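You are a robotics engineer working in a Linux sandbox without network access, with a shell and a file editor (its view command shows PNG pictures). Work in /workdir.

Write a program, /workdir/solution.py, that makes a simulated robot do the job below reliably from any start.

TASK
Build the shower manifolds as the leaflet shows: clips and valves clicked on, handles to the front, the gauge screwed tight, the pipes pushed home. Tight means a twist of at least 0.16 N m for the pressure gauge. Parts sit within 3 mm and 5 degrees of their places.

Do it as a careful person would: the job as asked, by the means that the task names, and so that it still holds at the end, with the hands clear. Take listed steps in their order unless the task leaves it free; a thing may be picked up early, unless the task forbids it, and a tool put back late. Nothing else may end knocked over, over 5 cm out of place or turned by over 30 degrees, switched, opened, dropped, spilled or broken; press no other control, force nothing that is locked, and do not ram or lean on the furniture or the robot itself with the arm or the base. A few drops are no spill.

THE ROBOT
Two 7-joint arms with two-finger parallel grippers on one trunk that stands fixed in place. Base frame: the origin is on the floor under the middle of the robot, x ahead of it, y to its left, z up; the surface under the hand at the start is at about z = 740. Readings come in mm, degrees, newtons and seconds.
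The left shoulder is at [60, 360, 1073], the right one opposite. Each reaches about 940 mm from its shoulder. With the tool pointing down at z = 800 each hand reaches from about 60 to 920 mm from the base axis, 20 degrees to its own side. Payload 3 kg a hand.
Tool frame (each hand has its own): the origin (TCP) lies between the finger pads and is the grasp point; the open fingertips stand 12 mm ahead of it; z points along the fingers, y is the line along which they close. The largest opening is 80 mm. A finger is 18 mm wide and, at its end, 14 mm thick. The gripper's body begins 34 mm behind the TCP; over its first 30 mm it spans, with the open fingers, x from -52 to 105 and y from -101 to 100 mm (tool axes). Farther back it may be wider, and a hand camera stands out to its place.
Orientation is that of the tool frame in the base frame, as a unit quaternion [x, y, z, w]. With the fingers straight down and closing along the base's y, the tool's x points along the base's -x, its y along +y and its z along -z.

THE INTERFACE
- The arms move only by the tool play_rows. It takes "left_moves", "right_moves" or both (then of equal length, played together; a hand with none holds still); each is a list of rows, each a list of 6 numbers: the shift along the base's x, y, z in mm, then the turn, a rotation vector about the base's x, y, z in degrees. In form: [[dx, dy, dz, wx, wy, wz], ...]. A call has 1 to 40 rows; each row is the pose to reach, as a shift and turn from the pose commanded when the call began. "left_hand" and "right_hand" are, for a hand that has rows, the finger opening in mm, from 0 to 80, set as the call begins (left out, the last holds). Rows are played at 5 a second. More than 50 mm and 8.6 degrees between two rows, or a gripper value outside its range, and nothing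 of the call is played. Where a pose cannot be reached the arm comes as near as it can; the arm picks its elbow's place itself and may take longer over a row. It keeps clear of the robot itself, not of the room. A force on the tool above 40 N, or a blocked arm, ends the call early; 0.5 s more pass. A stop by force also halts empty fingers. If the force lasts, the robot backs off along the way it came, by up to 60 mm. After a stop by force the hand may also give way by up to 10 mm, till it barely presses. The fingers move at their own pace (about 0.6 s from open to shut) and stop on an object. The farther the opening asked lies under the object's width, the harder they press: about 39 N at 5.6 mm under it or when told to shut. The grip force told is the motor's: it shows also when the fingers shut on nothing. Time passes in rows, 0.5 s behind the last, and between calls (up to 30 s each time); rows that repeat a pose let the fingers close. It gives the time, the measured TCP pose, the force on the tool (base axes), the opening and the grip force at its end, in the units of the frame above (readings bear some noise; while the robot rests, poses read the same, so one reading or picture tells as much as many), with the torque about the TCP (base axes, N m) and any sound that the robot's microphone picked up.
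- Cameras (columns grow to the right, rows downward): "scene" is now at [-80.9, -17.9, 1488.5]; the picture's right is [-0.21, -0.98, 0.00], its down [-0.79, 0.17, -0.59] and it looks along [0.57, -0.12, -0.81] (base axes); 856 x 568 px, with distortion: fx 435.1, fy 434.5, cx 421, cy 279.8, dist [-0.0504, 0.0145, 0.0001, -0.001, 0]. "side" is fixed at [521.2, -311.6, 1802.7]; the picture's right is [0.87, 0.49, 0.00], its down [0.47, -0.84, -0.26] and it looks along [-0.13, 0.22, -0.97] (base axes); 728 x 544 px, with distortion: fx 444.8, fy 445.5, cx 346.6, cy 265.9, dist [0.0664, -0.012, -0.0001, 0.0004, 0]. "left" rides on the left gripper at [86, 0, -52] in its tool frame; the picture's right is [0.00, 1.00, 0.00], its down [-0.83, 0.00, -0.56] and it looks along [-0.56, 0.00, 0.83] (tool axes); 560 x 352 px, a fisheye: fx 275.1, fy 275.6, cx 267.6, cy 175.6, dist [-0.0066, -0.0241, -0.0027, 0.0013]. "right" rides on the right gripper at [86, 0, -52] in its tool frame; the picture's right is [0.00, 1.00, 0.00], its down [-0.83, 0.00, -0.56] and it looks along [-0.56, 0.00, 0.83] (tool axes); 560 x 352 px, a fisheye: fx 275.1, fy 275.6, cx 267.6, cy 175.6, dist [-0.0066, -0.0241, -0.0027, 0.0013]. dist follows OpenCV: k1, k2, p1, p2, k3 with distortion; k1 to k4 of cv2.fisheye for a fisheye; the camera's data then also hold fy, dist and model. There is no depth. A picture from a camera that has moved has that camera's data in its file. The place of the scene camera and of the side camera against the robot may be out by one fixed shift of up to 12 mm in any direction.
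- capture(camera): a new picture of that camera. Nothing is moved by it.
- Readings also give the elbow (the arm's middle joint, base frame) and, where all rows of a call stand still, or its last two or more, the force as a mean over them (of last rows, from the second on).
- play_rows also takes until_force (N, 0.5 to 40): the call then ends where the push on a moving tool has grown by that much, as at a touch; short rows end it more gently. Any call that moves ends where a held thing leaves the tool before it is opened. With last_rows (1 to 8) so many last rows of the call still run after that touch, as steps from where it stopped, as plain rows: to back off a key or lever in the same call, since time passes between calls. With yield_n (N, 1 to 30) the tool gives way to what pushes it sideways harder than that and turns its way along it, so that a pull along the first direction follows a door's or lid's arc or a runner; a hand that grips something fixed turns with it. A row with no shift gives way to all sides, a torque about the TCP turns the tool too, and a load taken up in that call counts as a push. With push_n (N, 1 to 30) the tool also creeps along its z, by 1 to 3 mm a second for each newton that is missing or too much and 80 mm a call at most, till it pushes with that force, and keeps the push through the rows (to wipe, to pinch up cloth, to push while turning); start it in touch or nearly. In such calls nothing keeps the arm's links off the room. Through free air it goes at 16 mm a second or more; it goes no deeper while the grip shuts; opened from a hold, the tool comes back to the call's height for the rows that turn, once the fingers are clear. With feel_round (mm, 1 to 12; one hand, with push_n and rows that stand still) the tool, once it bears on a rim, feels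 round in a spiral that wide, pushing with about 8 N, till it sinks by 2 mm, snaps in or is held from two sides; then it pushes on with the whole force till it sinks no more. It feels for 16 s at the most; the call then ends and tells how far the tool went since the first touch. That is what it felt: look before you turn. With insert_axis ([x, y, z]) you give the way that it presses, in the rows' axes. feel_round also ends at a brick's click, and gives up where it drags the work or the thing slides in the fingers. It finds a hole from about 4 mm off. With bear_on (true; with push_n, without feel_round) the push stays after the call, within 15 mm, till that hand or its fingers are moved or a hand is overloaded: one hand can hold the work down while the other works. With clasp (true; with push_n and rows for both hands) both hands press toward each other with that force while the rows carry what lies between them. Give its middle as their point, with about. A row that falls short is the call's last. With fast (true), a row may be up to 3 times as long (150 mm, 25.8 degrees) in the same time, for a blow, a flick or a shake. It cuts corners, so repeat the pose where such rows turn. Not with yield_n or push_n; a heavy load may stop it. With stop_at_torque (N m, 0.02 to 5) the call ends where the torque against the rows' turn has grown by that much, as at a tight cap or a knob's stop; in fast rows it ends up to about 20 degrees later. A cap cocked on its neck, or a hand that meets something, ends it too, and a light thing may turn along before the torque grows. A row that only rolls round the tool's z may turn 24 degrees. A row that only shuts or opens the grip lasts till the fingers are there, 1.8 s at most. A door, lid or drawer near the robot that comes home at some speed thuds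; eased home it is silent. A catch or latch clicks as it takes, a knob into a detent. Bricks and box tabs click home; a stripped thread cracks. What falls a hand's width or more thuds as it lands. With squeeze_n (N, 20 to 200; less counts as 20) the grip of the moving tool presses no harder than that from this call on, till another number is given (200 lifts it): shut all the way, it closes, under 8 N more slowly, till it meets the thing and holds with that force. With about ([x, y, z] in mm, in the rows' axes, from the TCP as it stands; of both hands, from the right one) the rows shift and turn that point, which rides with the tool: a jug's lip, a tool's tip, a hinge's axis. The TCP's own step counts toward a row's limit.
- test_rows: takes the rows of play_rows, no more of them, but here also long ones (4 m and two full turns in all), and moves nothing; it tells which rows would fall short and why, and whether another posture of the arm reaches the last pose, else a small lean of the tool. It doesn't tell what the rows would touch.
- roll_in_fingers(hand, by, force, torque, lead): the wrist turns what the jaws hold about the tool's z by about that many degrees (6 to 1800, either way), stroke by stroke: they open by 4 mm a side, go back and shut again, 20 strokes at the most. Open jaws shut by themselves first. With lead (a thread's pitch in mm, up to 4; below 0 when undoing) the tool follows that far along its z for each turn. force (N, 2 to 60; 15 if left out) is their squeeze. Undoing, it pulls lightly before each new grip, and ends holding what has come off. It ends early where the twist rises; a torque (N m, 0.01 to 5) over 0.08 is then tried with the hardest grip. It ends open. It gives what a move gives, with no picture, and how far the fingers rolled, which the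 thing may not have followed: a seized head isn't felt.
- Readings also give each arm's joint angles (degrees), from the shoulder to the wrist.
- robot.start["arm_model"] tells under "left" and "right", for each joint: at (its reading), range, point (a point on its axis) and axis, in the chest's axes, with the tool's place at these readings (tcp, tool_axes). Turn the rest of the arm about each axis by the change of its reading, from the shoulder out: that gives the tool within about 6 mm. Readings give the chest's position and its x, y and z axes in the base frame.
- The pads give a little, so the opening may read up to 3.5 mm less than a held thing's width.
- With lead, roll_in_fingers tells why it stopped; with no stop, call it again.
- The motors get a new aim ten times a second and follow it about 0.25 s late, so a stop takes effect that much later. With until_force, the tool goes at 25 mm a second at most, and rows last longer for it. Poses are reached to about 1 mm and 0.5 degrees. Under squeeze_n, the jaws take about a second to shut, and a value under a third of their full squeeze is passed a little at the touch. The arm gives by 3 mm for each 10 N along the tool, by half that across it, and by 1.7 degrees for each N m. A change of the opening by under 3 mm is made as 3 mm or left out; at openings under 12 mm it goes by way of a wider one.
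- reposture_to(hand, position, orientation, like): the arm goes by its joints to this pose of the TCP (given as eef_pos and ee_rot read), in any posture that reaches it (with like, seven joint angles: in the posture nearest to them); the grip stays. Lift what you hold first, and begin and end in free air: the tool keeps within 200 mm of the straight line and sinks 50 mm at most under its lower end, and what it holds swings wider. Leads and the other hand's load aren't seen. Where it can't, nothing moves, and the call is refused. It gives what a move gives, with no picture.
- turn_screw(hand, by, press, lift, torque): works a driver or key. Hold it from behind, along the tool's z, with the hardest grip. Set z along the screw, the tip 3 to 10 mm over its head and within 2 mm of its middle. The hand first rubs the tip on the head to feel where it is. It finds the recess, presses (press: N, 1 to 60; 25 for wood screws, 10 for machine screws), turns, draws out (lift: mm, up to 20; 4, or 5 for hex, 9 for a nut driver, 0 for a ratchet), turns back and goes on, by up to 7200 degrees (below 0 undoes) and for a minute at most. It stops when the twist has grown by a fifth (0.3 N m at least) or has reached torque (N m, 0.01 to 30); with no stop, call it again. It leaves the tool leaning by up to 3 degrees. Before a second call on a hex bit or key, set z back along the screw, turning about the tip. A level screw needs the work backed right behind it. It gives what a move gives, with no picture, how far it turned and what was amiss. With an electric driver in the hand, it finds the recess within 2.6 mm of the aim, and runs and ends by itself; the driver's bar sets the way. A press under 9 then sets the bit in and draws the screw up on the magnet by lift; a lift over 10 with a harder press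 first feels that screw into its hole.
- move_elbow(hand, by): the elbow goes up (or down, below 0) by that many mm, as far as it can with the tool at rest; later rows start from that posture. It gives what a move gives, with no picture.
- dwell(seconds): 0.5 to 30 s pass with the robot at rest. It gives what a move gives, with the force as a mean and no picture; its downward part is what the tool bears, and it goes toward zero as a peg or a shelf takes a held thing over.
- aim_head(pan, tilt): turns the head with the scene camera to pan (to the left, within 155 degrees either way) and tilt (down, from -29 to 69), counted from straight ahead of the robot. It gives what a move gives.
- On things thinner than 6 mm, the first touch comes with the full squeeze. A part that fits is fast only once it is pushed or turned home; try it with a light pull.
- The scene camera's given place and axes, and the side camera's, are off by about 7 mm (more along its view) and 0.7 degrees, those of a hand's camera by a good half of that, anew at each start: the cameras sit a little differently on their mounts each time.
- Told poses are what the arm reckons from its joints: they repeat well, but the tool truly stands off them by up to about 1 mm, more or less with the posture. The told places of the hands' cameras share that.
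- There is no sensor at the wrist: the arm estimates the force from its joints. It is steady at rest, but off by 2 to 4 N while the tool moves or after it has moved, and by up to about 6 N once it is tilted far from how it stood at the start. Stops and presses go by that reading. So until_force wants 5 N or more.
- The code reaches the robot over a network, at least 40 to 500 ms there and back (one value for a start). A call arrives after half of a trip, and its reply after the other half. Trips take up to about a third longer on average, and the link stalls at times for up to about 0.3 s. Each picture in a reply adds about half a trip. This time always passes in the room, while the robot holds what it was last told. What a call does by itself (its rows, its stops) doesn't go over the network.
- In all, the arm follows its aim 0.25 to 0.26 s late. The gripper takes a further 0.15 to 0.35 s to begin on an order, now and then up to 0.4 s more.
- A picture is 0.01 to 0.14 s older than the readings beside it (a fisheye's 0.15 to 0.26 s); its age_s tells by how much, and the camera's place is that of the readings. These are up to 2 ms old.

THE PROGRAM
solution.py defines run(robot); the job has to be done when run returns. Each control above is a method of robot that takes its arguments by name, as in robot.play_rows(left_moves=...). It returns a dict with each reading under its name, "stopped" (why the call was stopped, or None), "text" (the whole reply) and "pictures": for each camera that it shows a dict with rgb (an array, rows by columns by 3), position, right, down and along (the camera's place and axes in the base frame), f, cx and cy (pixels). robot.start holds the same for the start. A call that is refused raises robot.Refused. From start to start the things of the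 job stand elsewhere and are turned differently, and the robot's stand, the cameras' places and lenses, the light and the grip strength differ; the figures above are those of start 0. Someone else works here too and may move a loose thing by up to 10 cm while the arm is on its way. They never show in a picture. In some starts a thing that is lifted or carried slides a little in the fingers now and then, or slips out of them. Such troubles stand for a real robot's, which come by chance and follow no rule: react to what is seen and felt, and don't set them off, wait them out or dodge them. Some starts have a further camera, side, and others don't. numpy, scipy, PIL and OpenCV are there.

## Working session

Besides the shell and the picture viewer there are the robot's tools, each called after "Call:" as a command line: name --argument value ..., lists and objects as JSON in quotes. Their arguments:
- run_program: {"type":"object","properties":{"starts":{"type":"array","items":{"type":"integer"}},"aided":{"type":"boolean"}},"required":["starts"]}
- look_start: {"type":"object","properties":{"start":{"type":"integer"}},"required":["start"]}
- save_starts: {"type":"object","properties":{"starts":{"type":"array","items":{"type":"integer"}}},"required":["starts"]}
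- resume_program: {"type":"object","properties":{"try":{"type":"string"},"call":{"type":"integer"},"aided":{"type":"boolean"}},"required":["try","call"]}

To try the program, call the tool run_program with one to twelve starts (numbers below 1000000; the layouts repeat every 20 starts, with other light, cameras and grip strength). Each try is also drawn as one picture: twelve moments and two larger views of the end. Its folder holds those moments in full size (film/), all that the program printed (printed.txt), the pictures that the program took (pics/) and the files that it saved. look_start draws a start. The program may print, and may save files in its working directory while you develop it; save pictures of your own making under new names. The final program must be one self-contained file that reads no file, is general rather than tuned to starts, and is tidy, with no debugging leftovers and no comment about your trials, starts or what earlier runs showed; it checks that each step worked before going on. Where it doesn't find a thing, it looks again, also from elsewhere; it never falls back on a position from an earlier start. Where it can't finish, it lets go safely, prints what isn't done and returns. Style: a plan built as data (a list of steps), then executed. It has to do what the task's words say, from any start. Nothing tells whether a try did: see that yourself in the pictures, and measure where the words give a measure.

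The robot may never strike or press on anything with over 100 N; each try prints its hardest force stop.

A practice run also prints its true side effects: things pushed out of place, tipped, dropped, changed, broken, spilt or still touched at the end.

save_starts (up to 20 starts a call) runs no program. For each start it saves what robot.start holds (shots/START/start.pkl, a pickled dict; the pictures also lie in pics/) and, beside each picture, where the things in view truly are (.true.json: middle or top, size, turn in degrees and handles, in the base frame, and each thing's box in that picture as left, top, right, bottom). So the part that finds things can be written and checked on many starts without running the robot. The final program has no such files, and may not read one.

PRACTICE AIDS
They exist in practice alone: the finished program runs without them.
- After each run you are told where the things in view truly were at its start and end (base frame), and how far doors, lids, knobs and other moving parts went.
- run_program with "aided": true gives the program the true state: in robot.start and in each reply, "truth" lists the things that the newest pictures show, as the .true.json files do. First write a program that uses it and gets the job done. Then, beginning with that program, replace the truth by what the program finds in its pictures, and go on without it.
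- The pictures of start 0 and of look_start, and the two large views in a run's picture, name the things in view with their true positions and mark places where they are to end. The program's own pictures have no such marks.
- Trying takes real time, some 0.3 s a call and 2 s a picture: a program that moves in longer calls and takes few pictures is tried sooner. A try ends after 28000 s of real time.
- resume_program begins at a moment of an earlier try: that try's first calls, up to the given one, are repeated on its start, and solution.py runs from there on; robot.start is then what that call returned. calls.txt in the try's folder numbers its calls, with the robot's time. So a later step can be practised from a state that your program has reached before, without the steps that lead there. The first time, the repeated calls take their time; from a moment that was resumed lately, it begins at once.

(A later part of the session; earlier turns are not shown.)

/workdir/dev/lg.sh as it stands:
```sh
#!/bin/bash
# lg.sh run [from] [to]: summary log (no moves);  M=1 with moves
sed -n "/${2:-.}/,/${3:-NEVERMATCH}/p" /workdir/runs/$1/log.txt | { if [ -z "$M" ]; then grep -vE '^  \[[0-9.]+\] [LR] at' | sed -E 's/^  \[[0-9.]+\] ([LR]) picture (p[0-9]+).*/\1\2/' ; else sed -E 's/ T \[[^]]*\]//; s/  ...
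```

View /workdir/v/a.png

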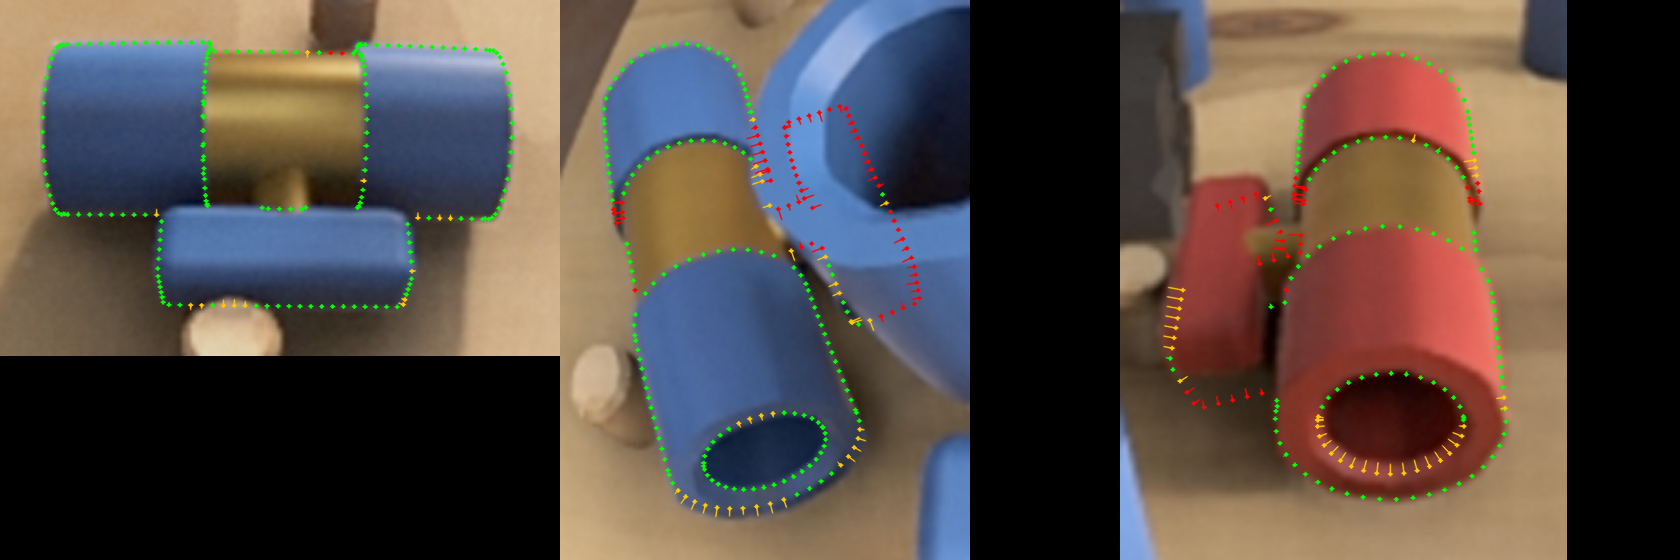

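```bash
cd /workdir && dev/lg.sh 015_start32 | grep -nE 'tray|found|TROUBLE|sits .*valve|pick .*valve|##.*valve|way .*valve' | cut -c1-140 | head -70; for r in 24 27; do grep -nE -B2 -A1 'above 40|40 N' runs/015_start$r/log.txt | cut -c1-330; done
```

```text
5:Rp006 Rp007 Rp008  tray right [621.4 -512.9 752.2] 0.0 0.42
8:Lp014 Lp015 Lp016  tray left [533.1 257.1 752.2] 0.0 0.72
9:Lp017 Lp018 Lp019  found gauge [450.2 -493.6 781.7] [0 0 1] 0.94
10: found red pipe [596.9 -413 796.8] [0 0 1] 1.0
11: found blue pipe [519.4 -340.6 795.7] [0 0 1] 0.96
12: found blue pipe [522.2 -415.8 796.7] [0 0 1] 0.98
13: found red pipe [594.6 -337.8 795.5] [0 0 1] 0.96
14: found red valve [444.4 -343.6 781.9] [0 0 1] 0.86
15: found blue pipe [524.9 -490.6 797] [0 0 1] 0.97
16: found red valve [447.3 -418.8 783.1] [0 0 1] 0.78
17: found clip [651.3 177.8 769.8] [0 0 1] 0.93
18: found red manifold [545.8 334.9 773.7] [0 0 1] 0.81
19: found blue manifold [546.2 253.9 773.3] [0 0 1] 0.8
20: found clip [411.5 176.6 769.7] [0 0 1] 0.8
21: found clip [571.4 177.4 769.8] [0 0 1] 0.8
22: found clip [491.4 177 769.8] [0 0 1] 0.79
104:## red valve 1
105: way mount red valve 1 right right [444.4 -343.6 781.9] [554.1 -4.7 788.2] None
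106:Rp045  pick red valve 0.88 [0.1 -0.1 0.1] [-0.2 -0.2 0.2] hold [0 0 58] [23.5 -178.5 0] 0
113: sits red valve 1 0.82 [-1.1 -0.4 2.6] [0.1 -1 1.7]
115:## red valve 2
116: way mount red valve 55 right right [447.3 -418.8 783.1] [554.3 -59.7 788.2] None
117:Rp048  pick red valve 0.88 [-0.2 0.1 -0.5] [-0.4 -0.2 0.9] hold [0 0 58] [68.9 166.3 0] 11
124: sits red valve 2 0.86 [0.1 -0.5 -2] [-0.2 0.3 -0.5]
126:## blue valve 1
127:!! TROUBLE blue valve 1 no part for the blue valve 1 is in sight
128:Rp051 Rp052 Rp053 Rp054 Rp055 Rp056 Lp057 Lp058 Lp059 Rp060 Rp061 Rp062  found blue valve [364.4 -346.8 782.5] [0 0 1] 0.85
129: found blue valve [367.2 -421.9 782.6] [0 0 1] 0.82
130: found blue valve [369 -497.8 780.4] [0 0 1] 0.79
132:## blue valve 1
133: way mount blue valve 13 right right [369 -497.8 780.4] [444.1 -4.9 788.3] None
134:Rp063  pick blue valve 0.56 [1.9 2 0.3] [0 -0.1 -2.5] hold [0 0 58] [23.5 178.5 0] 0
141: sits blue valve 1 0.57 [0.2 -0.1 -1.1] [-0.2 -0.3 -0.1]
143:## blue valve 2
144: way mount blue valve 30 right right [367.2 -421.9 782.6] [444.3 -59.9 788.3] None
145:Rp066  pick blue valve 0.86 [0.3 0.5 -0.4] [0 -0.3 -1.3] hold [0 0 58] [-43.6 -162.6 -4.6] 12
152: sits blue valve 2 0.85 [0.6 -0.2 -1.5] [-0.3 -0.3 -0.5]
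154:## blue valve 3
155: way mount blue valve 36 right right [364.4 -346.8 782.5] [444.5 -114.9 788.3] None
156:Rp069  pick blue valve 0.81 [0.3 0.4 -0.3] [-0.2 -0.2 0.1] hold [0 0 58] [-43.6 -162.6 -4.6] 12
163: sits blue valve 3 0.87 [0.2 -0.2 -0.8] [-0.4 -0.2 0.4]
239: sits red valve 1 0.93 [-0.5 0.1 -0.9] [0.1 0.6 1]
241: sits red valve 2 0.91 [-0.9 -0.2 -0.8] [0.1 0.3 -0.2]
243: sits blue valve 1 0.45 [0.1 0 -1.1] [-0.2 0.1 -0.4]
245: sits blue valve 2 0.92 [0.1 -0.1 -0.9] [-0.2 0.1 -0.3]
247: sits blue valve 3 0.97 [0.3 -0.1 -0.9] [0 -0.1 0.3]
347-  pick blue valve 0.81 [-0.6  0.1 -0.1] [-0.4 -0.4  2.7] hold [ 0.  0. 58.] [  46.6 -173.9   -0. ] 0
348-  [509.4] R at [ 376.  -230.5  809.2] ypr [ 0.1 -0.7 25.1] err [ 1.   0.  -0.2] F [-0.5  0.9  1.8] T [-0.13, -0.14, 0.06] op 38.5 g 0.0 q [-94 -10 126 164  39  12 -31] {'until_force': 9}  
349:  [510.5] R at [ 375.9 -230.4  809.4] ypr [ 0.1 -0.7 25.1] err [0.9 0.1 0. ] F [-0.9  1.1  3.1] T [-0.18, 0.03, 0.15] op 24.8 g 38.9 q [-94 -10 126 164  39  12 -31] {'right_hand': 0.0} stopped in row 1 (right hand): the force on the tool passed its limit at 40 N (the readings are from after the stop); the commanded pose is n
350:  [512.0] R at [ 374.8 -230.4  841.1] ypr [ 0.  -0.2 25.7] err [-0.2  0.1 -0.3] F [ 1.5 -0.4 -1.9] T [-0.01, 0.05, 0.1] op 25.1 g 0.7 q [-43  -9  72 166  28  18 -22]   ['stops so far: 1, the hardest at 40 N']
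351:  [515.5] R at [445.2  95.2 879.2] ypr [ 0.   0.2 30. ] err [0.1 0.2 0. ] F [0.6 0.8 0.5] T [-0.18, 0.01, 0.25] op 25.1 g 1.3 q [-82 -36 129 115  38  48  -5]   ['stops so far: 1, the hardest at 40 N']
352-  [515.5] R picture p061 off [-0.1  0.1  0.3] bias [-0.1  1.1 -1.2]
--
354-  loose 0.89 [-1.5 -0.2 16.1] [ 0.1 -1.8 -0.5]
355-  base 0.75 276 [ 0.4  0.4 -0.  -0.1]
356:  [518.0] R at [445.8  95.8 894.7] ypr [-0.3  1.7 29.7] err [ 0.   0.4 -0.6] F [0.6 0.2 1.3] T [-0.1, 0.04, 0.2] op 25.1 g 0.6 q [-81 -35 127 114  37  52  -4]   ['stops so far: 1, the hardest at 40 N']
357-  [518.0] R picture p062 off [ 0.   0.4 -0.4] bias [-0.1  1.2 -1.1]
--
359-  loose 0.88 [-0.8 -0.1  0.3] [ 0.1 -0.6  0.2]
360-  base 0.77 271 [ 0.4  0.6 -0.1 -0.1]
361:  [522.0] R at [446.   95.6 853.6] ypr [-0.3  2.1 29.4] err [-0.1 -0.4  0. ] F [1.9 0.7 2.6] T [-0.16, 0.13, 0.13] op 25.1 g 1.1 q [-85 -39 132 113  41  48  -6] {'until_force': 7}  ['stops so far: 1, the hardest at 40 N']
362-  touch -9.0
363:  [523.5] R at [445.9  95.2 895.6] ypr [-0.3  2.1 29.4] err [-0.1 -0.4  0. ] F [ 1.7  0.6 -0.7] T [-0.13, 0.08, 0.15] op 25.1 g 1.0 q [-81 -35 127 114  37  52  -4]   ['stops so far: 1, the hardest at 40 N']
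364:  [524.9] R at [445.9  95.2 895.5] ypr [-0.3  2.1 29.4] err [ 0.2 -0.2 -0.2] F [0.7 0.3 0.2] T [-0.1, 0.11, 0.2] op 25.1 g 0.6 q [-81 -35 127 114  37  52  -4]   ['stops so far: 1, the hardest at 40 N']
365-  [524.9] R picture p063 off [ 0.  -0.2 -0.1] bias [-0.1  1.2 -1.1]
--
367-  loose 0.93 [ -0.1  -0.1 -19.9] [ 0.1 -2.2  0.4]
368-  base 0.83 290 [ 0.2  0.5 -0.1 -0.1]
369:  [527.2] R at [447.   95.2 875.4] ypr [-0.7  4.4 30. ] err [ 0.3 -0.9 -0.4] F [ 0.6  1.3 -0.2] T [-0.31, 0.09, 0.22] op 25.1 g 1.2 q [-84 -38 129 112  39  54  -6]   ['stops so far: 1, the hardest at 40 N']
370-  [527.2] R picture p064 off [ 0.1 -0.4 -0.1] bias [-0.2  1.2 -1.1]
--
372-  loose 0.93 [-0.1 -0.   1.5] [ 0.1  0.  -0.1]
373-  base 0.74 285 [ 0.3  0.9 -0.1 -0.1]
374:  [530.2] R at [447.8  97.6 855.1] ypr [-1.3  4.5 30. ] err [ 0.6  0.6 20.2] F [0.3 0.3 1.8] T [-0.17, 0.02, 0.18] op 25.0 g 38.2 q [-86 -40 131 111  40  53  -6] {'until_force': 7} stopped in row 10 (right hand): FORCE ['stops so far: 1, the hardest at 40 N']
375-  touch 11.2
376:  [533.7] R at [447.7  97.2 841.5] ypr [-0.9  4.5 29.9] err [-0.1 -0.4 18.9] F [1.  0.4 2.6] T [-0.29, 0.01, 0.36] op 25.0 g 38.7 q [-86 -42 132 111  42  52  -7] {'until_force': 26} stopped in row 14 (right hand): FORCE ['heard: snap', 'stops so far: 1, the hardest at 40 N']
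377-  pushed -2.4 1
378:  [534.9] R at [446.7  97.2 841.4] ypr [-0.9  4.5 29.9] err [-1.   0.  -0.1] F [1.4 1.  1.9] T [-0.24, 0.08, 0.34] op 37.9 g 0.0 q [-86 -41 132 111  42  51  -7] {'right_hand': 38.4}  ['stops so far: 1, the hardest at 40 N']
379:  [536.4] R at [446.1  97.5 885.7] ypr [-0.9  4.5 29.9] err [-0.6  0.3 -0.7] F [ 2.   0.1 -0.4] T [-0.09, 0.23, 0.31] op 37.9 g 0.0 q [-83 -37 128 111  38  55  -5]   ['stops so far: 1, the hardest at 40 N']
380-  [536.4] R picture p065 off [-0.6  0.3 -0.6] bias [-0.2  1.2 -1.1]
--
384-## blue valve 2
385-  way mount blue valve 36 right right [ 368.2 -305.   783.1] [445.2  39.9 788.3] None
386:  [540.9] R at [ 368.2 -304.8  841.1] ypr [  3.6  11.8 -37. ] err [0.  0.2 0.1] F [ 1.9 -0.1 -0.1] T [-0.17, 0.12, 0.14] op 37.9 g 0.0 q [-57 -12  71 164  38  35  15] {'right_hand': 38.4}  ['stops so far: 1, the hardest at 40 N']
387-  [540.9] R picture p066 off [0.2 0.4 0.3] bias [-0.1  1.2 -1.1]
388-  pick blue valve 0.83 [ 0.1  0.8 -0.1] [ 0.1  0.  -0. ] hold [ 0.  0. 58.] [ -43.6 -162.6   -4.6] 12
389:  [543.5] R at [ 368.9 -304.9  808.8] ypr [  4.1  11.8 -36.8] err [ 0.5 -0.6 -0.2] F [1.2 0.7 1.1] T [-0.21, 0.13, 0.13] op 37.9 g 0.0 q [-63   7  68 165   5  21  37] {'until_force': 9}  ['stops so far: 1, the hardest at 40 N']
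390:  [544.8] R at [ 368.8 -305.1  808.8] ypr [  4.1  11.8 -36.8] err [ 0.4 -0.8 -0.2] F [1.3 0.8 1.3] T [-0.25, 0.13, 0.15] op 25.0 g 39.0 q [-63   7  68 165   5  21  37] {'right_hand': 0.0}  ['stops so far: 1, the hardest at 40 N']
391:  [546.2] R at [ 367.8 -304.7  841.5] ypr [  4.   11.7 -36.7] err [-0.6 -0.4  0.5] F [ 1.4  0.8 -0.7] T [-0.08, 0.14, 0.14] op 25.0 g 38.2 q [-64 -18  79 163  47  39   9]   ['stops so far: 1, the hardest at 40 N']
392:  [549.7] R at [445.2  39.6 879.5] ypr [  3.3  11.6 -30.1] err [-0.1 -0.3  0.3] F [ 1.   1.1 -0.1] T [-0.16, 0.08, 0.2] op 25.0 g 39.6 q [-78 -39 117 120  55  60  37]   ['stops so far: 1, the hardest at 40 N']
393-  [549.7] R picture p067 off [ 0.2 -0.3  0.3] bias [-0.1  1.3 -1.1]
--
395-  loose 0.91 [-0.9 -0.2  1.3] [ 0.3 -0.6 -1. ]
396-  base 0.75 181 [ 0.3  0.1  0.1 -0. ]
397:  [552.7] R at [445.8  39.7 857.5] ypr [  3.4  12.6 -30.6] err [ 0.  -0.4 19. ] F [ 1.9  0.7 -2.8] T [-0.17, 0.02, 0.18] op 25.0 g 38.8 q [-80 -41 120 119  58  59  36] {'until_force': 7} stopped in row 10 (right hand): FORCE ['stops so far: 1, the hardest at 40 N']
398-  touch 10.0
399:  [555.9] R at [446.2  39.6 845.8] ypr [  3.4  12.4 -30.6] err [ 0.4 -0.1 19.6] F [ 1.  -0.3  1.1] T [-0.16, 0.1, 0.21] op 25.0 g 39.1 q [-81 -42 121 119  60  59  35] {'until_force': 26} stopped in row 13 (right hand): FORCE ['heard: snap', 'stops so far: 1, the hardest at 40 N']
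400-  pushed -1.7 1
401:  [557.1] R at [446.2  39.6 845.8] ypr [  3.4  12.4 -30.6] err [0. 0. 0.] F [ 1.4 -0.   0.8] T [-0.12, 0.17, 0.18] op 37.9 g 0.2 q [-81 -42 121 119  60  59  35] {'right_hand': 38.4}  ['stops so far: 1, the hardest at 40 N']
402:  [558.6] R at [444.9  39.4 890.5] ypr [  3.4  12.4 -30.6] err [-1.3 -0.2 -0.3] F [ 1.1  0.1 -0.6] T [-0.12, 0.15, 0.17] op 37.9 g 0.1 q [-76 -38 115 120  55  62  38]   ['stops so far: 1, the hardest at 40 N']
403-  [558.6] R picture p068 off [-1.1  0.1 -0. ] bias [-0.1  1.3 -1. ]
--
407-## blue valve 3
408-  way mount blue valve 38 right right [ 360.9 -379.2  782.7] [445.3 -15.1 788.3] None
409:  [562.8] R at [ 361.1 -379.7  840.5] ypr [  4.1  11.9 -35.1] err [ 0.1 -0.3 -0.1] F [1.1 0.4 1.5] T [-0.27, 0.24, 0.28] op 37.9 g 0.0 q [-71 -15  72 165  38  37   1] {'right_hand': 38.4}  ['stops so far: 1, the hardest at 40 N']
410-  [562.8] R picture p069 off [ 0.  -0.  -0.4] bias [-0.1  1.3 -1.1]
411-  pick blue valve 0.81 [-0.3  0.6 -0.1] [ 0.  -0.1 -1.3] hold [ 0.  0. 58.] [ -43.6 -162.6   -4.6] 12
412:  [565.5] R at [ 360.6 -379.1  808.6] ypr [  4.3  11.5 -35.9] err [ 0.  -0.3  0. ] F [ 0.7 -0.3  1.4] T [0.02, -0.04, 0.21] op 37.9 g 0.0 q [-72   3  66 166   8  23  22] {'until_force': 9}  ['stops so far: 1, the hardest at 40 N']
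413:  [566.8] R at [ 360.6 -378.9  808.6] ypr [  4.3  11.5 -35.9] err [ 0.  -0.1  0. ] F [ 0.7 -0.3  1.4] T [0.02, -0.05, 0.2] op 25.0 g 39.2 q [-72   3  66 166   8  23  22] {'right_hand': 0.0}  ['stops so far: 1, the hardest at 40 N']
414:  [568.3] R at [ 361.1 -378.3  840.6] ypr [  3.9  11.6 -36.1] err [0.5 0.5 0. ] F [ 0.4  0.6 -0.9] T [-0.16, 0.08, 0.1] op 25.0 g 39.6 q [-67 -13  68 165  35  35   4]   ['stops so far: 1, the hardest at 40 N']
415:  [571.7] R at [445.2 -14.6 879.3] ypr [  3.1  11.7 -29.8] err [-0.1  0.4  0. ] F [ 0.3  0.4 -0.1] T [-0.09, 0.14, 0.09] op 25.0 g 38.9 q [-80 -30 117 128  49  54  35]   ['stops so far: 1, the hardest at 40 N']
416-  [571.7] R picture p070 off [-0.2  0.4  0.1] bias [-0.1  1.3 -1. ]
--
418-  loose 0.83 [-1.6 -0.3  1.2] [ 0.3 -0.2 -0. ]
419-  base 0.73 161 [-0.1 -0.  -0.  -0. ]
420:  [574.7] R at [445.3 -14.7 858. ] ypr [  3.4  12.3 -29.7] err [ 0.5  0.  19.7] F [ 0.4  1.4 -3.6] T [-0.24, 0.08, 0.22] op 25.0 g 39.0 q [-82 -33 121 127  53  54  32] {'until_force': 7} stopped in row 10 (right hand): FORCE ['stops so far: 1, the hardest at 40 N']
421-  touch 10.7
422:  [577.8] R at [445.6 -14.6 846. ] ypr [  3.3  12.3 -29.7] err [ 0.3  0.1 19.9] F [0.9 2.  1.7] T [-0.26, 0.12, 0.2] op 25.0 g 38.8 q [-83 -35 122 127  55  53  31] {'until_force': 26} stopped in row 12 (right hand): FORCE ['heard: snap', 'stops so far: 1, the hardest at 40 N']
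423-  pushed -1.3 1
424:  [578.9] R at [445.6 -14.6 845.9] ypr [  3.3  12.2 -29.9] err [ 0.   0.  -0.1] F [1.2 2.  1.5] T [-0.3, 0.17, 0.21] op 37.9 g 0.0 q [-83 -35 122 127  55  53  31] {'right_hand': 38.4}  ['stops so far: 1, the hardest at 40 N']
425:  [580.4] R at [445.6 -15.5 890.5] ypr [  3.3  12.2 -29.9] err [ 0.  -0.9 -0.4] F [ 1.8  0.1 -0.4] T [-0.06, 0.25, 0.21] op 37.9 g 0.0 q [-78 -30 115 127  49  56  35]   ['stops so far: 1, the hardest at 40 N']
426-  [580.4] R picture p071 off [ 0.  -0.7 -0.6] bias [-0.1  1.4 -1.1]
--
430-## red pipe 1
431-  way mount red pipe 1 right right [ 596.8 -327.3  797. ] [555.1  95.5 830.6] None
432:  [583.8] R at [ 595.9 -326.9  867.9] ypr [ 0.3 -0.5 29.7] err [-0.8  0.3 -0.1] F [0.8 1.  0.6] T [-0.07, -0.01, 0.12] op 28.9 g 0.0 q [-120  -30  124  128   40   41  -54] {'right_hand': 28.5}  ['stops so far: 1, the hardest at 40 N']
433-  [583.8] R picture p072 off [-0.8  0.2 -0.2] bias [-0.1  1.3 -1.1]
434-  pick red pipe 0.96 [-0.1 -0.2  0.1] [-0.1 -0.1 -0. ] hold [ 0.  0. 78.] [  46.6 -173.9   -0. ] 0
435:  [586.6] R at [ 597.1 -327.3  830.6] ypr [ 0.1 -0.1 30. ] err [0.6 0.2 0.5] F [1.4 0.8 1.6] T [-0.09, 0.25, 0.31] op 28.9 g 0.0 q [-124  -35  129  127   45   39  -57] {'until_force': 9}  ['stops so far: 1, the hardest at 40 N']
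436:  [587.9] R at [ 597.1 -327.4  830.5] ypr [ 0.1 -0.1 30. ] err [0.6 0.1 0.4] F [1.4 0.9 1.6] T [-0.11, 0.25, 0.31] op 15.4 g 39.2 q [-124  -35  129  127   45   39  -57] {'right_hand': 0.0}  ['stops so far: 1, the hardest at 40 N']
437:  [589.4] R at [ 596.8 -327.7  862.8] ypr [ 0.1 -0.1 30. ] err [ 0.3 -0.2  0.7] F [ 0.   0.4 -1.1] T [-0.07, -0.06, 0.11] op 15.4 g 38.6 q [-121  -31  125  128   40   41  -54]   ['stops so far: 1, the hardest at 40 N']
438:  [593.4] R at [555.4  95.7 941.7] ypr [-0.1  0.1 30.4] err [0.2 0.1 0.1] F [1.  0.5 1.8] T [-0.12, 0.17, 0.25] op 15.4 g 38.5 q [-95 -42 127  95  37  62  -9]   ['stops so far: 1, the hardest at 40 N']
439-  [593.4] R picture p073 off [0.3 0.  0.3] bias [-0.1  1.3 -1. ]
--
441-  loose 0.87 [ 1.4  0.1 -1.4] [-0. -2.  0.]
442-  base 0.82 102 [ 0.3 -0.6 -0.   0. ]
443:  [596.1] R at [559.1  96.9 930.6] ypr [-0.2  2.2 29.8] err [ 0.1 -0.  32.5] F [-0.9  0.4  0. ] T [-0.1, 0.1, 0.13] op 15.4 g 39.7 q [-98 -44 130  92  37  64  -8] {'until_force': 7} stopped in row 7 (right hand): FORCE ['stops so far: 1, the hardest at 40 N']
444-  touch 23.5
445:  [599.7] R at [558.1  97.2 909.9] ypr [-0.6  1.9 29.8] err [ -1.    0.3 -20.7] F [-0.7  0.1  6. ] T [-0.2, 0.2, 0.13] op 15.4 g 38.6 q [-98 -46 130  93  38  62  -9] {'push_n': 11, 'feel_round': 3, 'insert_axis': [0, 0, -1]} stopped in row 4 (right hand): it sank and bears again, or is held from two sides; the commanded pose
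446-  felt [-0.9  0.3  2.8]
447:  [601.2] R at [558.5  97.  915.5] ypr [-0.6  1.7 29.8] err [ 0.4 -0.2 -0.6] F [-0.4  0.2 -1.3] T [-0.07, 0.37, 0.18] op 15.4 g 38.9 q [-98 -45 130  93  38  62  -9]   ['stops so far: 1, the hardest at 40 N']
448:  [603.7] R at [559.6  97.2 909.7] ypr [-0.6  1.9 29.8] err [ 1.1  0.2 18.9] F [-0.1  1.   1.5] T [-0.2, 0.18, 0.15] op 15.4 g 39.1 q [-98 -46 130  93  39  62  -9] {'until_force': 18} stopped in row 9 (right hand): FORCE ['stops so far: 1, the hardest at 40 N']
449-  pushed 2.6 0
450:  [604.9] R at [558.5  97.1 909.8] ypr [-0.6  1.7 29.8] err [-1.1 -0.1  0.1] F [1.1 0.9 1.1] T [-0.2, 0.07, 0.22] op 28.2 g 0.1 q [-98 -46 130  93  39  62  -9] {'right_hand': 28.5}  ['stops so far: 1, the hardest at 40 N']
< truncated lines 145-384 >
...[0.42, -0.13, 0.1] op 0.0 g 25.0 q [ 142  -80 -108  126  -97   21   28] {'right_hand': 0.0}  ['stops so far: 1, the hardest at 40 N']
367:  [602.6] R at [467.6  76.  890.7] ypr [ 41.1 -30.   58.4] err [-0.   0.2  0. ] F [ 1.3 -3.3 -2. ] T [0.49, -0.08, 0.2] op 38.0 g 0.1 q [ 142  -80 -108  126  -96   21   28] {'right_hand': 38.4}  ['stops so far: 1, the hardest at 40 N']
368-!! TROUBLE red valve 2 the fingers missed the red valve
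369:  [607.9] R at [ 429.7 -578.8  990.4] ypr [ 0.1  0.2 -0.1] err [-0.3 -0.1  0.3] F [1.  0.7 0.5] T [-0.02, 0.08, -0.1] op 38.0 g 0.0 q [ 52 -64 -74 141 -62  80  14]   ['stops so far: 1, the hardest at 40 N']
370:  [611.7] L at [433.4 146.9 799.9] ypr [ -6.1 -21.9 -29.5] err [0.8 0.1 0.2] F [ 0.9  0.7 -2.1] T [-0.17, 0.08, -0.15] op 25.1 g 31.9 q [-92 -28 136 144 119  13 -97]   ['stops so far: 1, the hardest at 40 N']
371-  [611.7] L picture p062 off [ 0.7 -0.   0.2] bias [-1.3  1.1 -1.4]
372-  grip 0.47 [ 0.1 -0.   0.1] [0. 0. 0.]
373-  loose 0.51 [ 1.8 -0.  -0.3] [-0.  -9.7 -0. ]
374:  [615.5] L at [431.9 147.7 765.8] ypr [ -6.1 -21.9 -29.5] err [-0.7  0.9  3. ] F [0.1 1.6 0.5] T [-0.16, 0.23, 0.06] op 25.1 g 31.9 q [ -92  -35  136  142  126   18 -100] {'until_force': 6} stopped in row 11 (left hand): FORCE ['stops so far: 1, the hardest at 40 N']
375:  [616.9] L at [431.9 147.7 765.8] ypr [ -6.1 -21.9 -29.5] err [0. 0. 0.] F [0.3 1.2 0.1] T [-0.17, 0.22, 0.07] op 38.1 g 0.0 q [ -92  -35  136  142  126   18 -100] {'left_hand': 38.4}  ['stops so far: 1, the hardest at 40 N']
376:  [618.4] L at [432.  147.5 810.6] ypr [ -6.1 -21.9 -29.5] err [ 0.1 -0.2 -0.2] F [ 0.1  0.8 -2.1] T [-0.23, 0.06, -0.24] op 38.1 g 0.1 q [-92 -25 136 145 117  11 -96]   ['stops so far: 1, the hardest at 40 N']
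377:  [623.0] L at [431.9  76.1 970.2] ypr [-0.1 11.9  0.1] err [0.6 0.1 0.3] F [-0.2  1.7  0.2] T [-0.16, 0.14, -0.13] op 80.0 g 0.1 q [-57 -30  87 131  39  68   7] {'left_hand': 80.0}  ['stops so far: 1, the hardest at 40 N']
378-  [623.0] L picture p063 off [0.3 0.1 0.9] bias [-1.3  1.1 -1.3]
379:  [626.1] L at [467.   76.  971.7] ypr [  8.9  21.2 -44.6] err [ 0.1 -0.8 -1.5] F [-1.1 -0.2 -0.8] T [-0.17, 0.03, -0.07] op 80.0 g 0.1 q [-78 -30 108 116  21  78 -27] {'left_hand': 80.0}  ['stops so far: 1, the hardest at 40 N']
380-  [626.1] L picture p064 off [-0.2 -0.4 -1.2] bias [-1.4  1.2 -1.3]
381:  [629.0] L at [468.  116.  959.7] ypr [  7.5   7.9 -90. ] err [0.3 0.7 0.3] F [-0.2 -0.4  2.7] T [0.03, 0.08, -0.12] op 80.0 g 0.0 q [-55  -8  88 136  -1  50 -57] {'left_hand': 80.0}  ['stops so far: 1, the hardest at 40 N']
382-  [629.0] L picture p065 off [0.5 0.4 0.4] bias [-1.4  1.1 -1.3]
--
384-## red valve 2
385-  way mount red valve 176 right left [464.7 128.3 764.8] [ 503.9 -109.3  788.2] [ 470.  -106.   942.5]
386:  [634.1] L at [429.3 361.5 989.4] ypr [-0.2  0.   0.2] err [-0.7  0.2 -0.8] F [ 0.6 -1.3  0.5] T [0.07, 0.01, -0.19] op 80.0 g 0.1 q [-48 -36  49 155  33  55 -25]   ['stops so far: 1, the hardest at 40 N']
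387:  [641.2] R at [440.7 143.1 804.2] ypr [  0.    0.1 -29.9] err [0.3 0.8 0.7] F [ 0.4 -0.7  2. ] T [0.13, -0.11, -0.14] op 38.0 g 0.1 q [ 63  37 -10 108  10  36  76] {'right_hand': 38.4}  ['stops so far: 1, the hardest at 40 N']
388-  [641.2] R picture p066 off [-0.2  1.3  0.8] bias [-1.4  0.6 -1.2]
389-  pick red valve 0.78 [-1.5  2.7 -0.2] [0.1 0.3 5.2] hold [0.1 0.3 4. ] [ 82.3  59.8 -82.3] 12
390:  [644.2] R at [437.8 141.9 764.5] ypr [  0.    0.5 -25.1] err [ 0.  -0.8 -0.5] F [0.9 0.6 1. ] T [-0.06, -0.05, -0.09] op 38.0 g 0.1 q [ 62  42  -9 107  12  32  70] {'until_force': 9}  ['stops so far: 1, the hardest at 40 N']
391:  [645.4] R at [437.8 141.9 764.5] ypr [  0.    0.5 -25.1] err [ 0.  -0.8 -0.5] F [0.8 0.6 1. ] T [-0.05, -0.09, -0.08] op 25.1 g 31.8 q [ 62  42  -9 107  12  32  70] {'right_hand': 0.0}  ['stops so far: 1, the hardest at 40 N']
392:  [647.0] R at [437.5 141.8 796.3] ypr [  0.    0.5 -25.1] err [-0.3 -0.9 -0.7] F [ 0.9 -0.4  0. ] T [0.2, -0.04, -0.1] op 25.1 g 31.8 q [ 62  38 -10 108  11  35  71]   ['stops so far: 1, the hardest at 40 N']
393:  [652.4] R at [ 469.9 -105.5  945.7] ypr [ 46.6 -46.3  80.8] err [-0.1 -1.2 -0.3] F [ 1.8 -1.8 -4. ] T [0.42, 0.08, 0.12] op 25.1 g 32.2 q [   7    2   10  145   86   56 -140]   ['stops so far: 1, the hardest at 40 N']
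394-  [652.4] R picture p067 off [-0.2 -1.2 -0.6] bias [-1.4  0.6 -1.2]
395-  grip 0.52 [-0.1 -0.  -0.2] [-0.   0.1 -0. ]
396-  loose 0.75 [-5.4 -0.2  2.4] [-0.  28.   0.1]
397:  [654.9] R at [ 470.1 -108.9  940.9] ypr [ 67.5 -68.   70.4] err [ 0.2 -0.1 -0.2] F [ 1.1 -3.8 -3.1] T [0.5, -0.12, -0.1] op 25.1 g 32.4 q [   0   15    7  143   95   84 -159]   ['stops so far: 1, the hardest at 40 N']
398:  [661.7] L at [ 469.5  -54.4 1031.3] ypr [ -9.2  39.7 148.5] err [-0.5  0.1 -0.3] F [ 0.8  2.7 -0.5] T [-0.36, 0.25, -0.26] op 38.6 g 0.1 q [  12    2   30  128   38   35 -193] {'left_hand': 38.4}  ['stops so far: 1, the hardest at 40 N']
399-  [661.7] L picture p068 off [ 0.1 -0.5 -0.1] bias [-1.3  1.  -1.2]
400-  meet 0.07 [1.  0.7 0.6] [0.1 0.4 0. ]
401-!! TROUBLE red valve 2 the left hand does not see the red valve in the other
402:  [668.9] L at [429.2 361.5 990.1] ypr [ 0.  -0.2 -0.1] err [-0.8  0.2 -0.1] F [0. 1. 2.] T [-0.19, 0.09, -0.02] op 38.6 g 0.1 q [-48 -36  49 155  33  55 -25]   ['stops so far: 1, the hardest at 40 N']
403:  [673.4] R at [402.6  98.5 799.7] ypr [ 14.7 -25.6  59.1] err [ 0.3  0.  -0.3] F [-0.1 -0.9 -0.4] T [0.16, -0.12, -0.1] op 25.1 g 32.3 q [ 38  33  18 135  20 -16 -30]   ['stops so far: 1, the hardest at 40 N']
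404-  [673.4] R picture p069 off [-0.1  0.2 -0.5] bias [-1.5  0.6 -1.2]
405-  grip 0.74 [ 0.1 -0.   0.1] [0. 0. 0.]
406-  loose 0.78 [ 2.3  0.  -1. ] [-0.  -7.3 -0.1]
407:  [677.3] R at [402.9  99.3 765.9] ypr [ 14.5 -25.1  58.7] err [0.6 0.8 2.7] F [ 0.8 -1.7  1.5] T [0.11, 0.16, -0.06] op 25.1 g 32.6 q [ 38  38  18 133  19 -18 -30] {'until_force': 6} stopped in row 11 (right hand): FORCE ['stops so far: 1, the hardest at 40 N']
408:  [678.5] R at [402.9  99.3 765.9] ypr [ 14.5 -25.1  58.7] err [0. 0. 0.] F [ 1.1 -1.4  1.1] T [0.14, 0.14, -0.06] op 38.1 g 0.1 q [ 38  38  18 133  19 -18 -30] {'right_hand': 38.4}  ['stops so far: 1, the hardest at 40 N']
409:  [680.0] R at [402.8  98.7 810.8] ypr [ 14.5 -25.1  58.7] err [-0.1 -0.6 -0.1] F [ 1.  -1.2 -0.5] T [0.34, -0.1, -0.12] op 38.1 g 0.1 q [ 39  30  17 136  20 -14 -29]   ['stops so far: 1, the hardest at 40 N']
410-== checkpoint 13 call 324 picture 69 real 1267 cpu 30
411-## red valve 2
412-  way mount red valve 140 left right [419.7 128.3 764.8] [ 503.9 -109.3  788.2] [476.  107.  903.7]
413:  [686.4] R at [ 429.4 -579.1  990. ] ypr [ 0.  -0.2 -0.2] err [-0.6 -0.4 -0.2] F [1.7 0.9 0.8] T [0.13, 0.07, -0.11] op 38.1 g 0.0 q [ -3 -15 -28 146  -9  47 -23]   ['stops so far: 1, the hardest at 40 N']
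414:  [691.9] L at [432.7 152.7 803.7] ypr [  -0.3    0.1 -120.2] err [-1.   0.2  0.1] F [-0.6  0.   0.5] T [0.03, -0.12, -0.07] op 38.6 g 0.0 q [-14  19  37 148 -34  20 -66] {'left_hand': 38.4}  ['stops so far: 1, the hardest at 40 N']
415-  [691.9] L picture p070 off [-0.3  0.2 -0. ] bias [-1.2  1.  -1.3]
416-  pick red valve 0.62 [ 0.9 -4.2 -0.1] [ 0.2 -0.   4.8] hold [ 0.1 -0.3  4. ] [-82.3  59.8  82.3] 12
417:  [695.0] L at [431.8 149.7 764.5] ypr [  -0.    -0.1 -115.3] err [-0.7  0.3 -0.6] F [0.  0.6 1.5] T [-0.13, 0.01, -0.01] op 38.6 g 0.2 q [ -6  26  27 145 -46  16 -52] {'until_force': 9}  ['stops so far: 1, the hardest at 40 N']
418:  [696.3] L at [431.7 149.7 764.4] ypr [  -0.    -0.3 -115.3] err [-0.8  0.3 -0.7] F [-0.1  0.7  1.5] T [-0.17, -0.01, -0.01] op 25.1 g 31.8 q [ -6  26  27 145 -46  16 -52] {'left_hand': 0.0}  ['stops so far: 1, the hardest at 40 N']
419:  [697.8] L at [432.4 149.4 797.2] ypr [  -0.    -0.1 -115.3] err [-0.1 -0.   0.1] F [-1.2  0.2 -2.4] T [-0.06, -0.17, -0.14] op 25.1 g 32.2 q [-12  20  35 148 -37  19 -59]   ['stops so far: 1, the hardest at 40 N']
420:  [701.2] L at [474.9 105.2 907.1] ypr [-41.6 -50.3 -91.1] err [-0.3  0.1 -0.1] F [ 0.5  2.7 -1.5] T [-0.29, 0.08, -0.02] op 25.1 g 31.8 q [ -28   11   47  143   83   46 -155]   ['stops so far: 1, the hardest at 40 N']
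421-  [701.2] L picture p071 off [-0.2 -0.  -0.6] bias [-1.2  1.  -1.3]
422-  grip 0.42 [-0.6  0.  -0.7] [ 0.5  0.1 -0.1]
423-  loose 0.83 [-14.4  -0.1   6.7] [-0.  32.2  0. ]
424:  [703.7] L at [477.9 114.1 894.3] ypr [-68.4 -72.8 -80.4] err [-0.4  0.1  0.7] F [ 0.4  0.9 -2.2] T [-0.09, 0.11, -0.06] op 25.1 g 31.9 q [ -37   35   42  136   78   69 -169]   ['stops so far: 1, the hardest at 40 N']
425:  [710.3] R at [465.5  55.8 992.1] ypr [   8.2   36.4 -149.7] err [0.4 0.2 0.4] F [ 1.  -1.3 -0.3] T [0.16, -0.09, 0.02] op 38.1 g 0.0 q [ 146  -22 -102  132   -2   26 -166] {'right_hand': 38.4}  ['stops so far: 1, the hardest at 40 N']
426-  [710.3] R picture p072 off [0.8 0.7 0.4] bias [-1.4  0.7 -1.2]
427-  meet 0.05 [0.1 2.  1.5] [-0.3 -0.  -0. ]
428-!! TROUBLE red valve 2 the right hand does not see the red valve in the other
429:  [718.1] R at [ 429.1 -579.8  989.6] ypr [ 0.  -0.2  0. ] err [-0.9 -1.1 -0.6] F [ 0.2 -0.3  2. ] T [0.13, -0.18, -0.24] op 38.1 g 0.1 q [ -5 -15 -26 147  -9  47 -24]   ['stops so far: 1, the hardest at 40 N']
430:  [722.7] L at [440.  141.9 798.3] ypr [  0.3   0.  -30.1] err [-0.4 -0.4  1.1] F [0.2 0.3 0.4] T [-0.14, 0.19, -0.2] op 25.1 g 32.5 q [-12  21  35 146 -37  21  27]   ['stops so far: 1, the hardest at 40 N']
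431-  [722.7] L picture p073 off [-0.7 -0.   0.5] bias [-1.2  1.1 -1.4]
432-  grip 0.66 [ 0.   0.  -0.2] [ 0. -0. -0.]
433-  loose 0.72 [ 4.7  0.  -2.5] [-0.  -8.7 -0. ]
434:  [726.4] L at [441.6 142.5 764.5] ypr [ -0.1  -0.1 -30. ] err [1.1 0.2 4.3] F [-0.8  0.9  1.7] T [-0.17, 0.0, -0.01] op 25.1 g 32.2 q [ -7  27  29 143 -46  18  33] {'until_force': 6} stopped in row 11 (left hand): FORCE ['stops so far: 1, the hardest at 40 N']
435:  [727.8] L at [441.6 142.5 764.5] ypr [ -0.2   0.1 -30. ] err [0. 0. 0.] F [-0.9  0.9  1.2] T [-0.19, 0.03, -0.01] op 38.1 g 0.1 q [ -7  27  29 143 -46  18  33] {'left_hand': 38.4}  ['stops so far: 1, the hardest at 40 N']
436:  [729.3] L at [441.1 142.6 809.1] ypr [ -0.2   0.3 -30. ] err [-0.5  0.1 -0.4] F [ 0.8  0.5 -1. ] T [-0.19, 0.24, -0.12] op 38.1 g 0.0 q [-16  20  39 146 -34  22  24]   ['stops so far: 1, the hardest at 40 N']
437-== checkpoint 14 call 347 picture 73 real 1356 cpu 33
438-## red valve 2
439-  way mount red valve 176 right left [464.7 128.3 764.8] [ 503.9 -109.3  788.2] [470.  -22.6 907.5]
440:  [733.2] L at [429.1 361.1 990.1] ypr [-0.1  0.  -0.1] err [-0.9 -0.2 -0.1] F [ 0.6 -1.7 -1.5] T [0.0, 0.16, -0.15] op 38.1 g 0.1 q [-36 -30  37 156  23  51 -18]   ['stops so far: 1, the hardest at 40 N']
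441:  [739.2] R at [440.1 141.4 802.7] ypr [ -0.1  -0.1 -29.9] err [-0.4 -0.9 -0.8] F [-0.2 -0.2  0.5] T [0.18, -0.09, -0.17] op 38.1 g 0.1 q [ 35  38  19 108 -20  37  95] {'right_hand': 38.4}  ['stops so far: 1, the hardest at 40 N']
442-  [739.2] R picture p074 off [-0.6 -0.6 -0.7] bias [-1.5  0.7 -1.2]
443-  pick red valve 0.71 [ 1.4  0.1 -0.1] [-0.1  0.   0.1] hold [ 0.1 -0.3  4. ] [-82.3  59.8  82.3] 12
444:  [742.3] R at [441.2 142.3 765.2] ypr [ -0.1  -0.1 -29.9] err [-0.5 -0.   0.1] F [-0.6 -0.4  1.7] T [0.21, -0.07, -0.08] op 38.1 g 0.0 q [ 36  43  17 106 -21  34  96] {'until_force': 9}  ['stops so far: 1, the hardest at 40 N']
445:  [743.7] R at [441.3 142.3 765.1] ypr [ -0.1  -0.1 -29.9] err [-0.4 -0.   0. ] F [-0.5 -0.4  1.7] T [0.22, -0.08, -0.09] op 25.1 g 31.5 q [ 36  43  17 106 -21  34  96] {'right_hand': 0.0}  ['stops so far: 1, the hardest at 40 N']
446:  [745.2] R at [441.8 141.5 797. ] ypr [ -0.1   0.  -29.9] err [ 0.1 -0.8 -0.1] F [ 0.1  0.7 -0.1] T [-0.07, -0.23, -0.04] op 25.1 g 32.5 q [ 35  39  18 108 -19  36  95]   ['stops so far: 1, the hardest at 40 N']
447:  [750.2] R at [469.8 -20.6 910.9] ypr [ 35.1 -35.3  84.4] err [-0.2 -0.5  0.3] F [ 2.3 -0.6 -3.1] T [0.39, 0.06, 0.31] op 25.0 g 32.1 q [-50  59  72 141 -55  12 -31]   ['stops so far: 1, the hardest at 40 N']
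448-  [750.2] R picture p075 off [-0.  -0.8 -0. ] bias [-1.4  0.7 -1.2]
449-  grip 0.43 [-0.3  0.  -0.4] [ 0.2  0.2 -0.1]
450-  loose 0.82 [-10.3  -0.2   5.2] [-0.  21.7  0.1]
451:  [752.5] R at [470.1 -29.3 904.3] ypr [ 51.8 -51.6  79.3] err [0.3 0.9 0.4] F [ 2.2 -1.6 -4.2] T [0.65, -0.09, 0.06] op 25.0 g 31.8 q [-59  84  68 142 -57   8 -49]   ['stops so far: 1, the hardest at 40 N']
452:  [755.9] L at [469.6  50.5 980.1] ypr [-40.6 -24.3 -59.7] err [-0.4  0.3 -0.3] F [1.  0.8 0.5] T [-0.05, 0.15, -0.04] op 38.1 g 0.1 q [ -2  -2  32 141  73  42 -91] {'left_hand': 38.4}  ['stops so far: 1, the hardest at 40 N']
453-  [755.9] L picture p076 off [-0.6  0.4 -0.4] bias [-1.2  1.1 -1.4]
454-  meet 0.36 [-0.3 -5.  -0.3] [ 0.  -2.6 -0.5]
455:  [759.2] L at [465.5  14.7 951.6] ypr [-39.3 -27.4 -59. ] err [-0.2 -0.7  0.5] F [0.8 2.8 0.4] T [-0.17, 0.2, -0.16] op 38.1 g 0.1 q [  2   4  35 139  82  32 -98] {'until_force': 9}  ['stops so far: 1, the hardest at 40 N']
456:  [760.6] L at [465.4  15.9 951. ] ypr [-39.1 -27.4 -59. ] err [-0.3  0.5 -0.1] F [-0.6  3.7 -0.5] T [-0.01, 0.07, -0.11] op 0.0 g 24.3 q [  2   4  35 139  82  32 -98] {'left_hand': 0.0}  ['stops so far: 1, the hardest at 40 N']
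457:  [762.1] L at [465.8  15.1 951.4] ypr [-39.1 -27.4 -59. ] err [ 0.1 -0.3  0.3] F [-0.1  2.5 -1.6] T [-0.28, 0.07, -0.06] op 38.0 g 0.0 q [  2   4  35 139  82  32 -97] {'left_hand': 38.4}  ['stops so far: 1, the hardest at 40 N']
458-!! TROUBLE red valve 2 the fingers missed the red valve
459:  [765.6] L at [429.2 361.6 991. ] ypr [ 0.3 -0.3  0. ] err [-0.8  0.3  0.8] F [0.2 0.  0.2] T [-0.18, -0.07, -0.16] op 38.0 g 0.0 q [-34 -30  36 156  22  51 -16]   ['stops so far: 1, the hardest at 40 N']
460:  [768.8] R at [399.4  93.9 799.9] ypr [ 11.4 -19.4  59.9] err [-0.2  0.1  0.2] F [-0.4  0.2  0.2] T [0.05, 0.08, -0.07] op 25.0 g 31.9 q [ 40  30   6 133 -32  -4  17]   ['stops so far: 1, the hardest at 40 N']
461-  [768.8] R picture p077 off [-0.3 -0.2  0.5] bias [-1.5  0.6 -1.2]
462-  grip 0.65 [0.3 0.  0.3] [-0.  0. -0.]
463-  loose 0.73 [-0.7  0.   0.4] [ 0.  12.1 -0. ]
464:  [772.6] R at [400.4  94.4 765.9] ypr [ 11.6 -19.7  59.4] err [0.9 0.6 3.3] F [ 0.  -1.   0.8] T [0.1, -0.09, -0.25] op 25.0 g 32.2 q [ 46  36   1 131 -31  -9  18] {'until_force': 6} stopped in row 11 (right hand): FORCE ['stops so far: 1, the hardest at 40 N']
465:  [773.9] R at [400.4  94.4 765.9] ypr [ 11.6 -19.7  59.4] err [0. 0. 0.] F [-0.1 -0.5  0.5] T [0.11, -0.08, -0.24] op 38.0 g 0.0 q [ 46  36   1 131 -31  -9  18] {'right_hand': 38.4}  ['stops so far: 1, the hardest at 40 N']
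466:  [775.5] R at [400.4  94.6 810.2] ypr [ 11.5 -19.7  59.3] err [ 0.   0.2 -0.7] F [ 0.1 -1.  -1.6] T [0.32, -0.12, -0.11] op 38.0 g 0.1 q [ 39  29   8 134 -31  -4  17]   ['stops so far: 1, the hardest at 40 N']
467:  [781.1] R at [ 429.6 -578.6  989.8] ypr [0.  0.  0.1] err [-0.4  0.2 -0.4] F [0.5 1.2 0.6] T [0.0, 0.02, -0.07] op 38.0 g 0.1 q [-36 -14   6 147   2  47 -32]   ['stops so far: 1, the hardest at 40 N']
```

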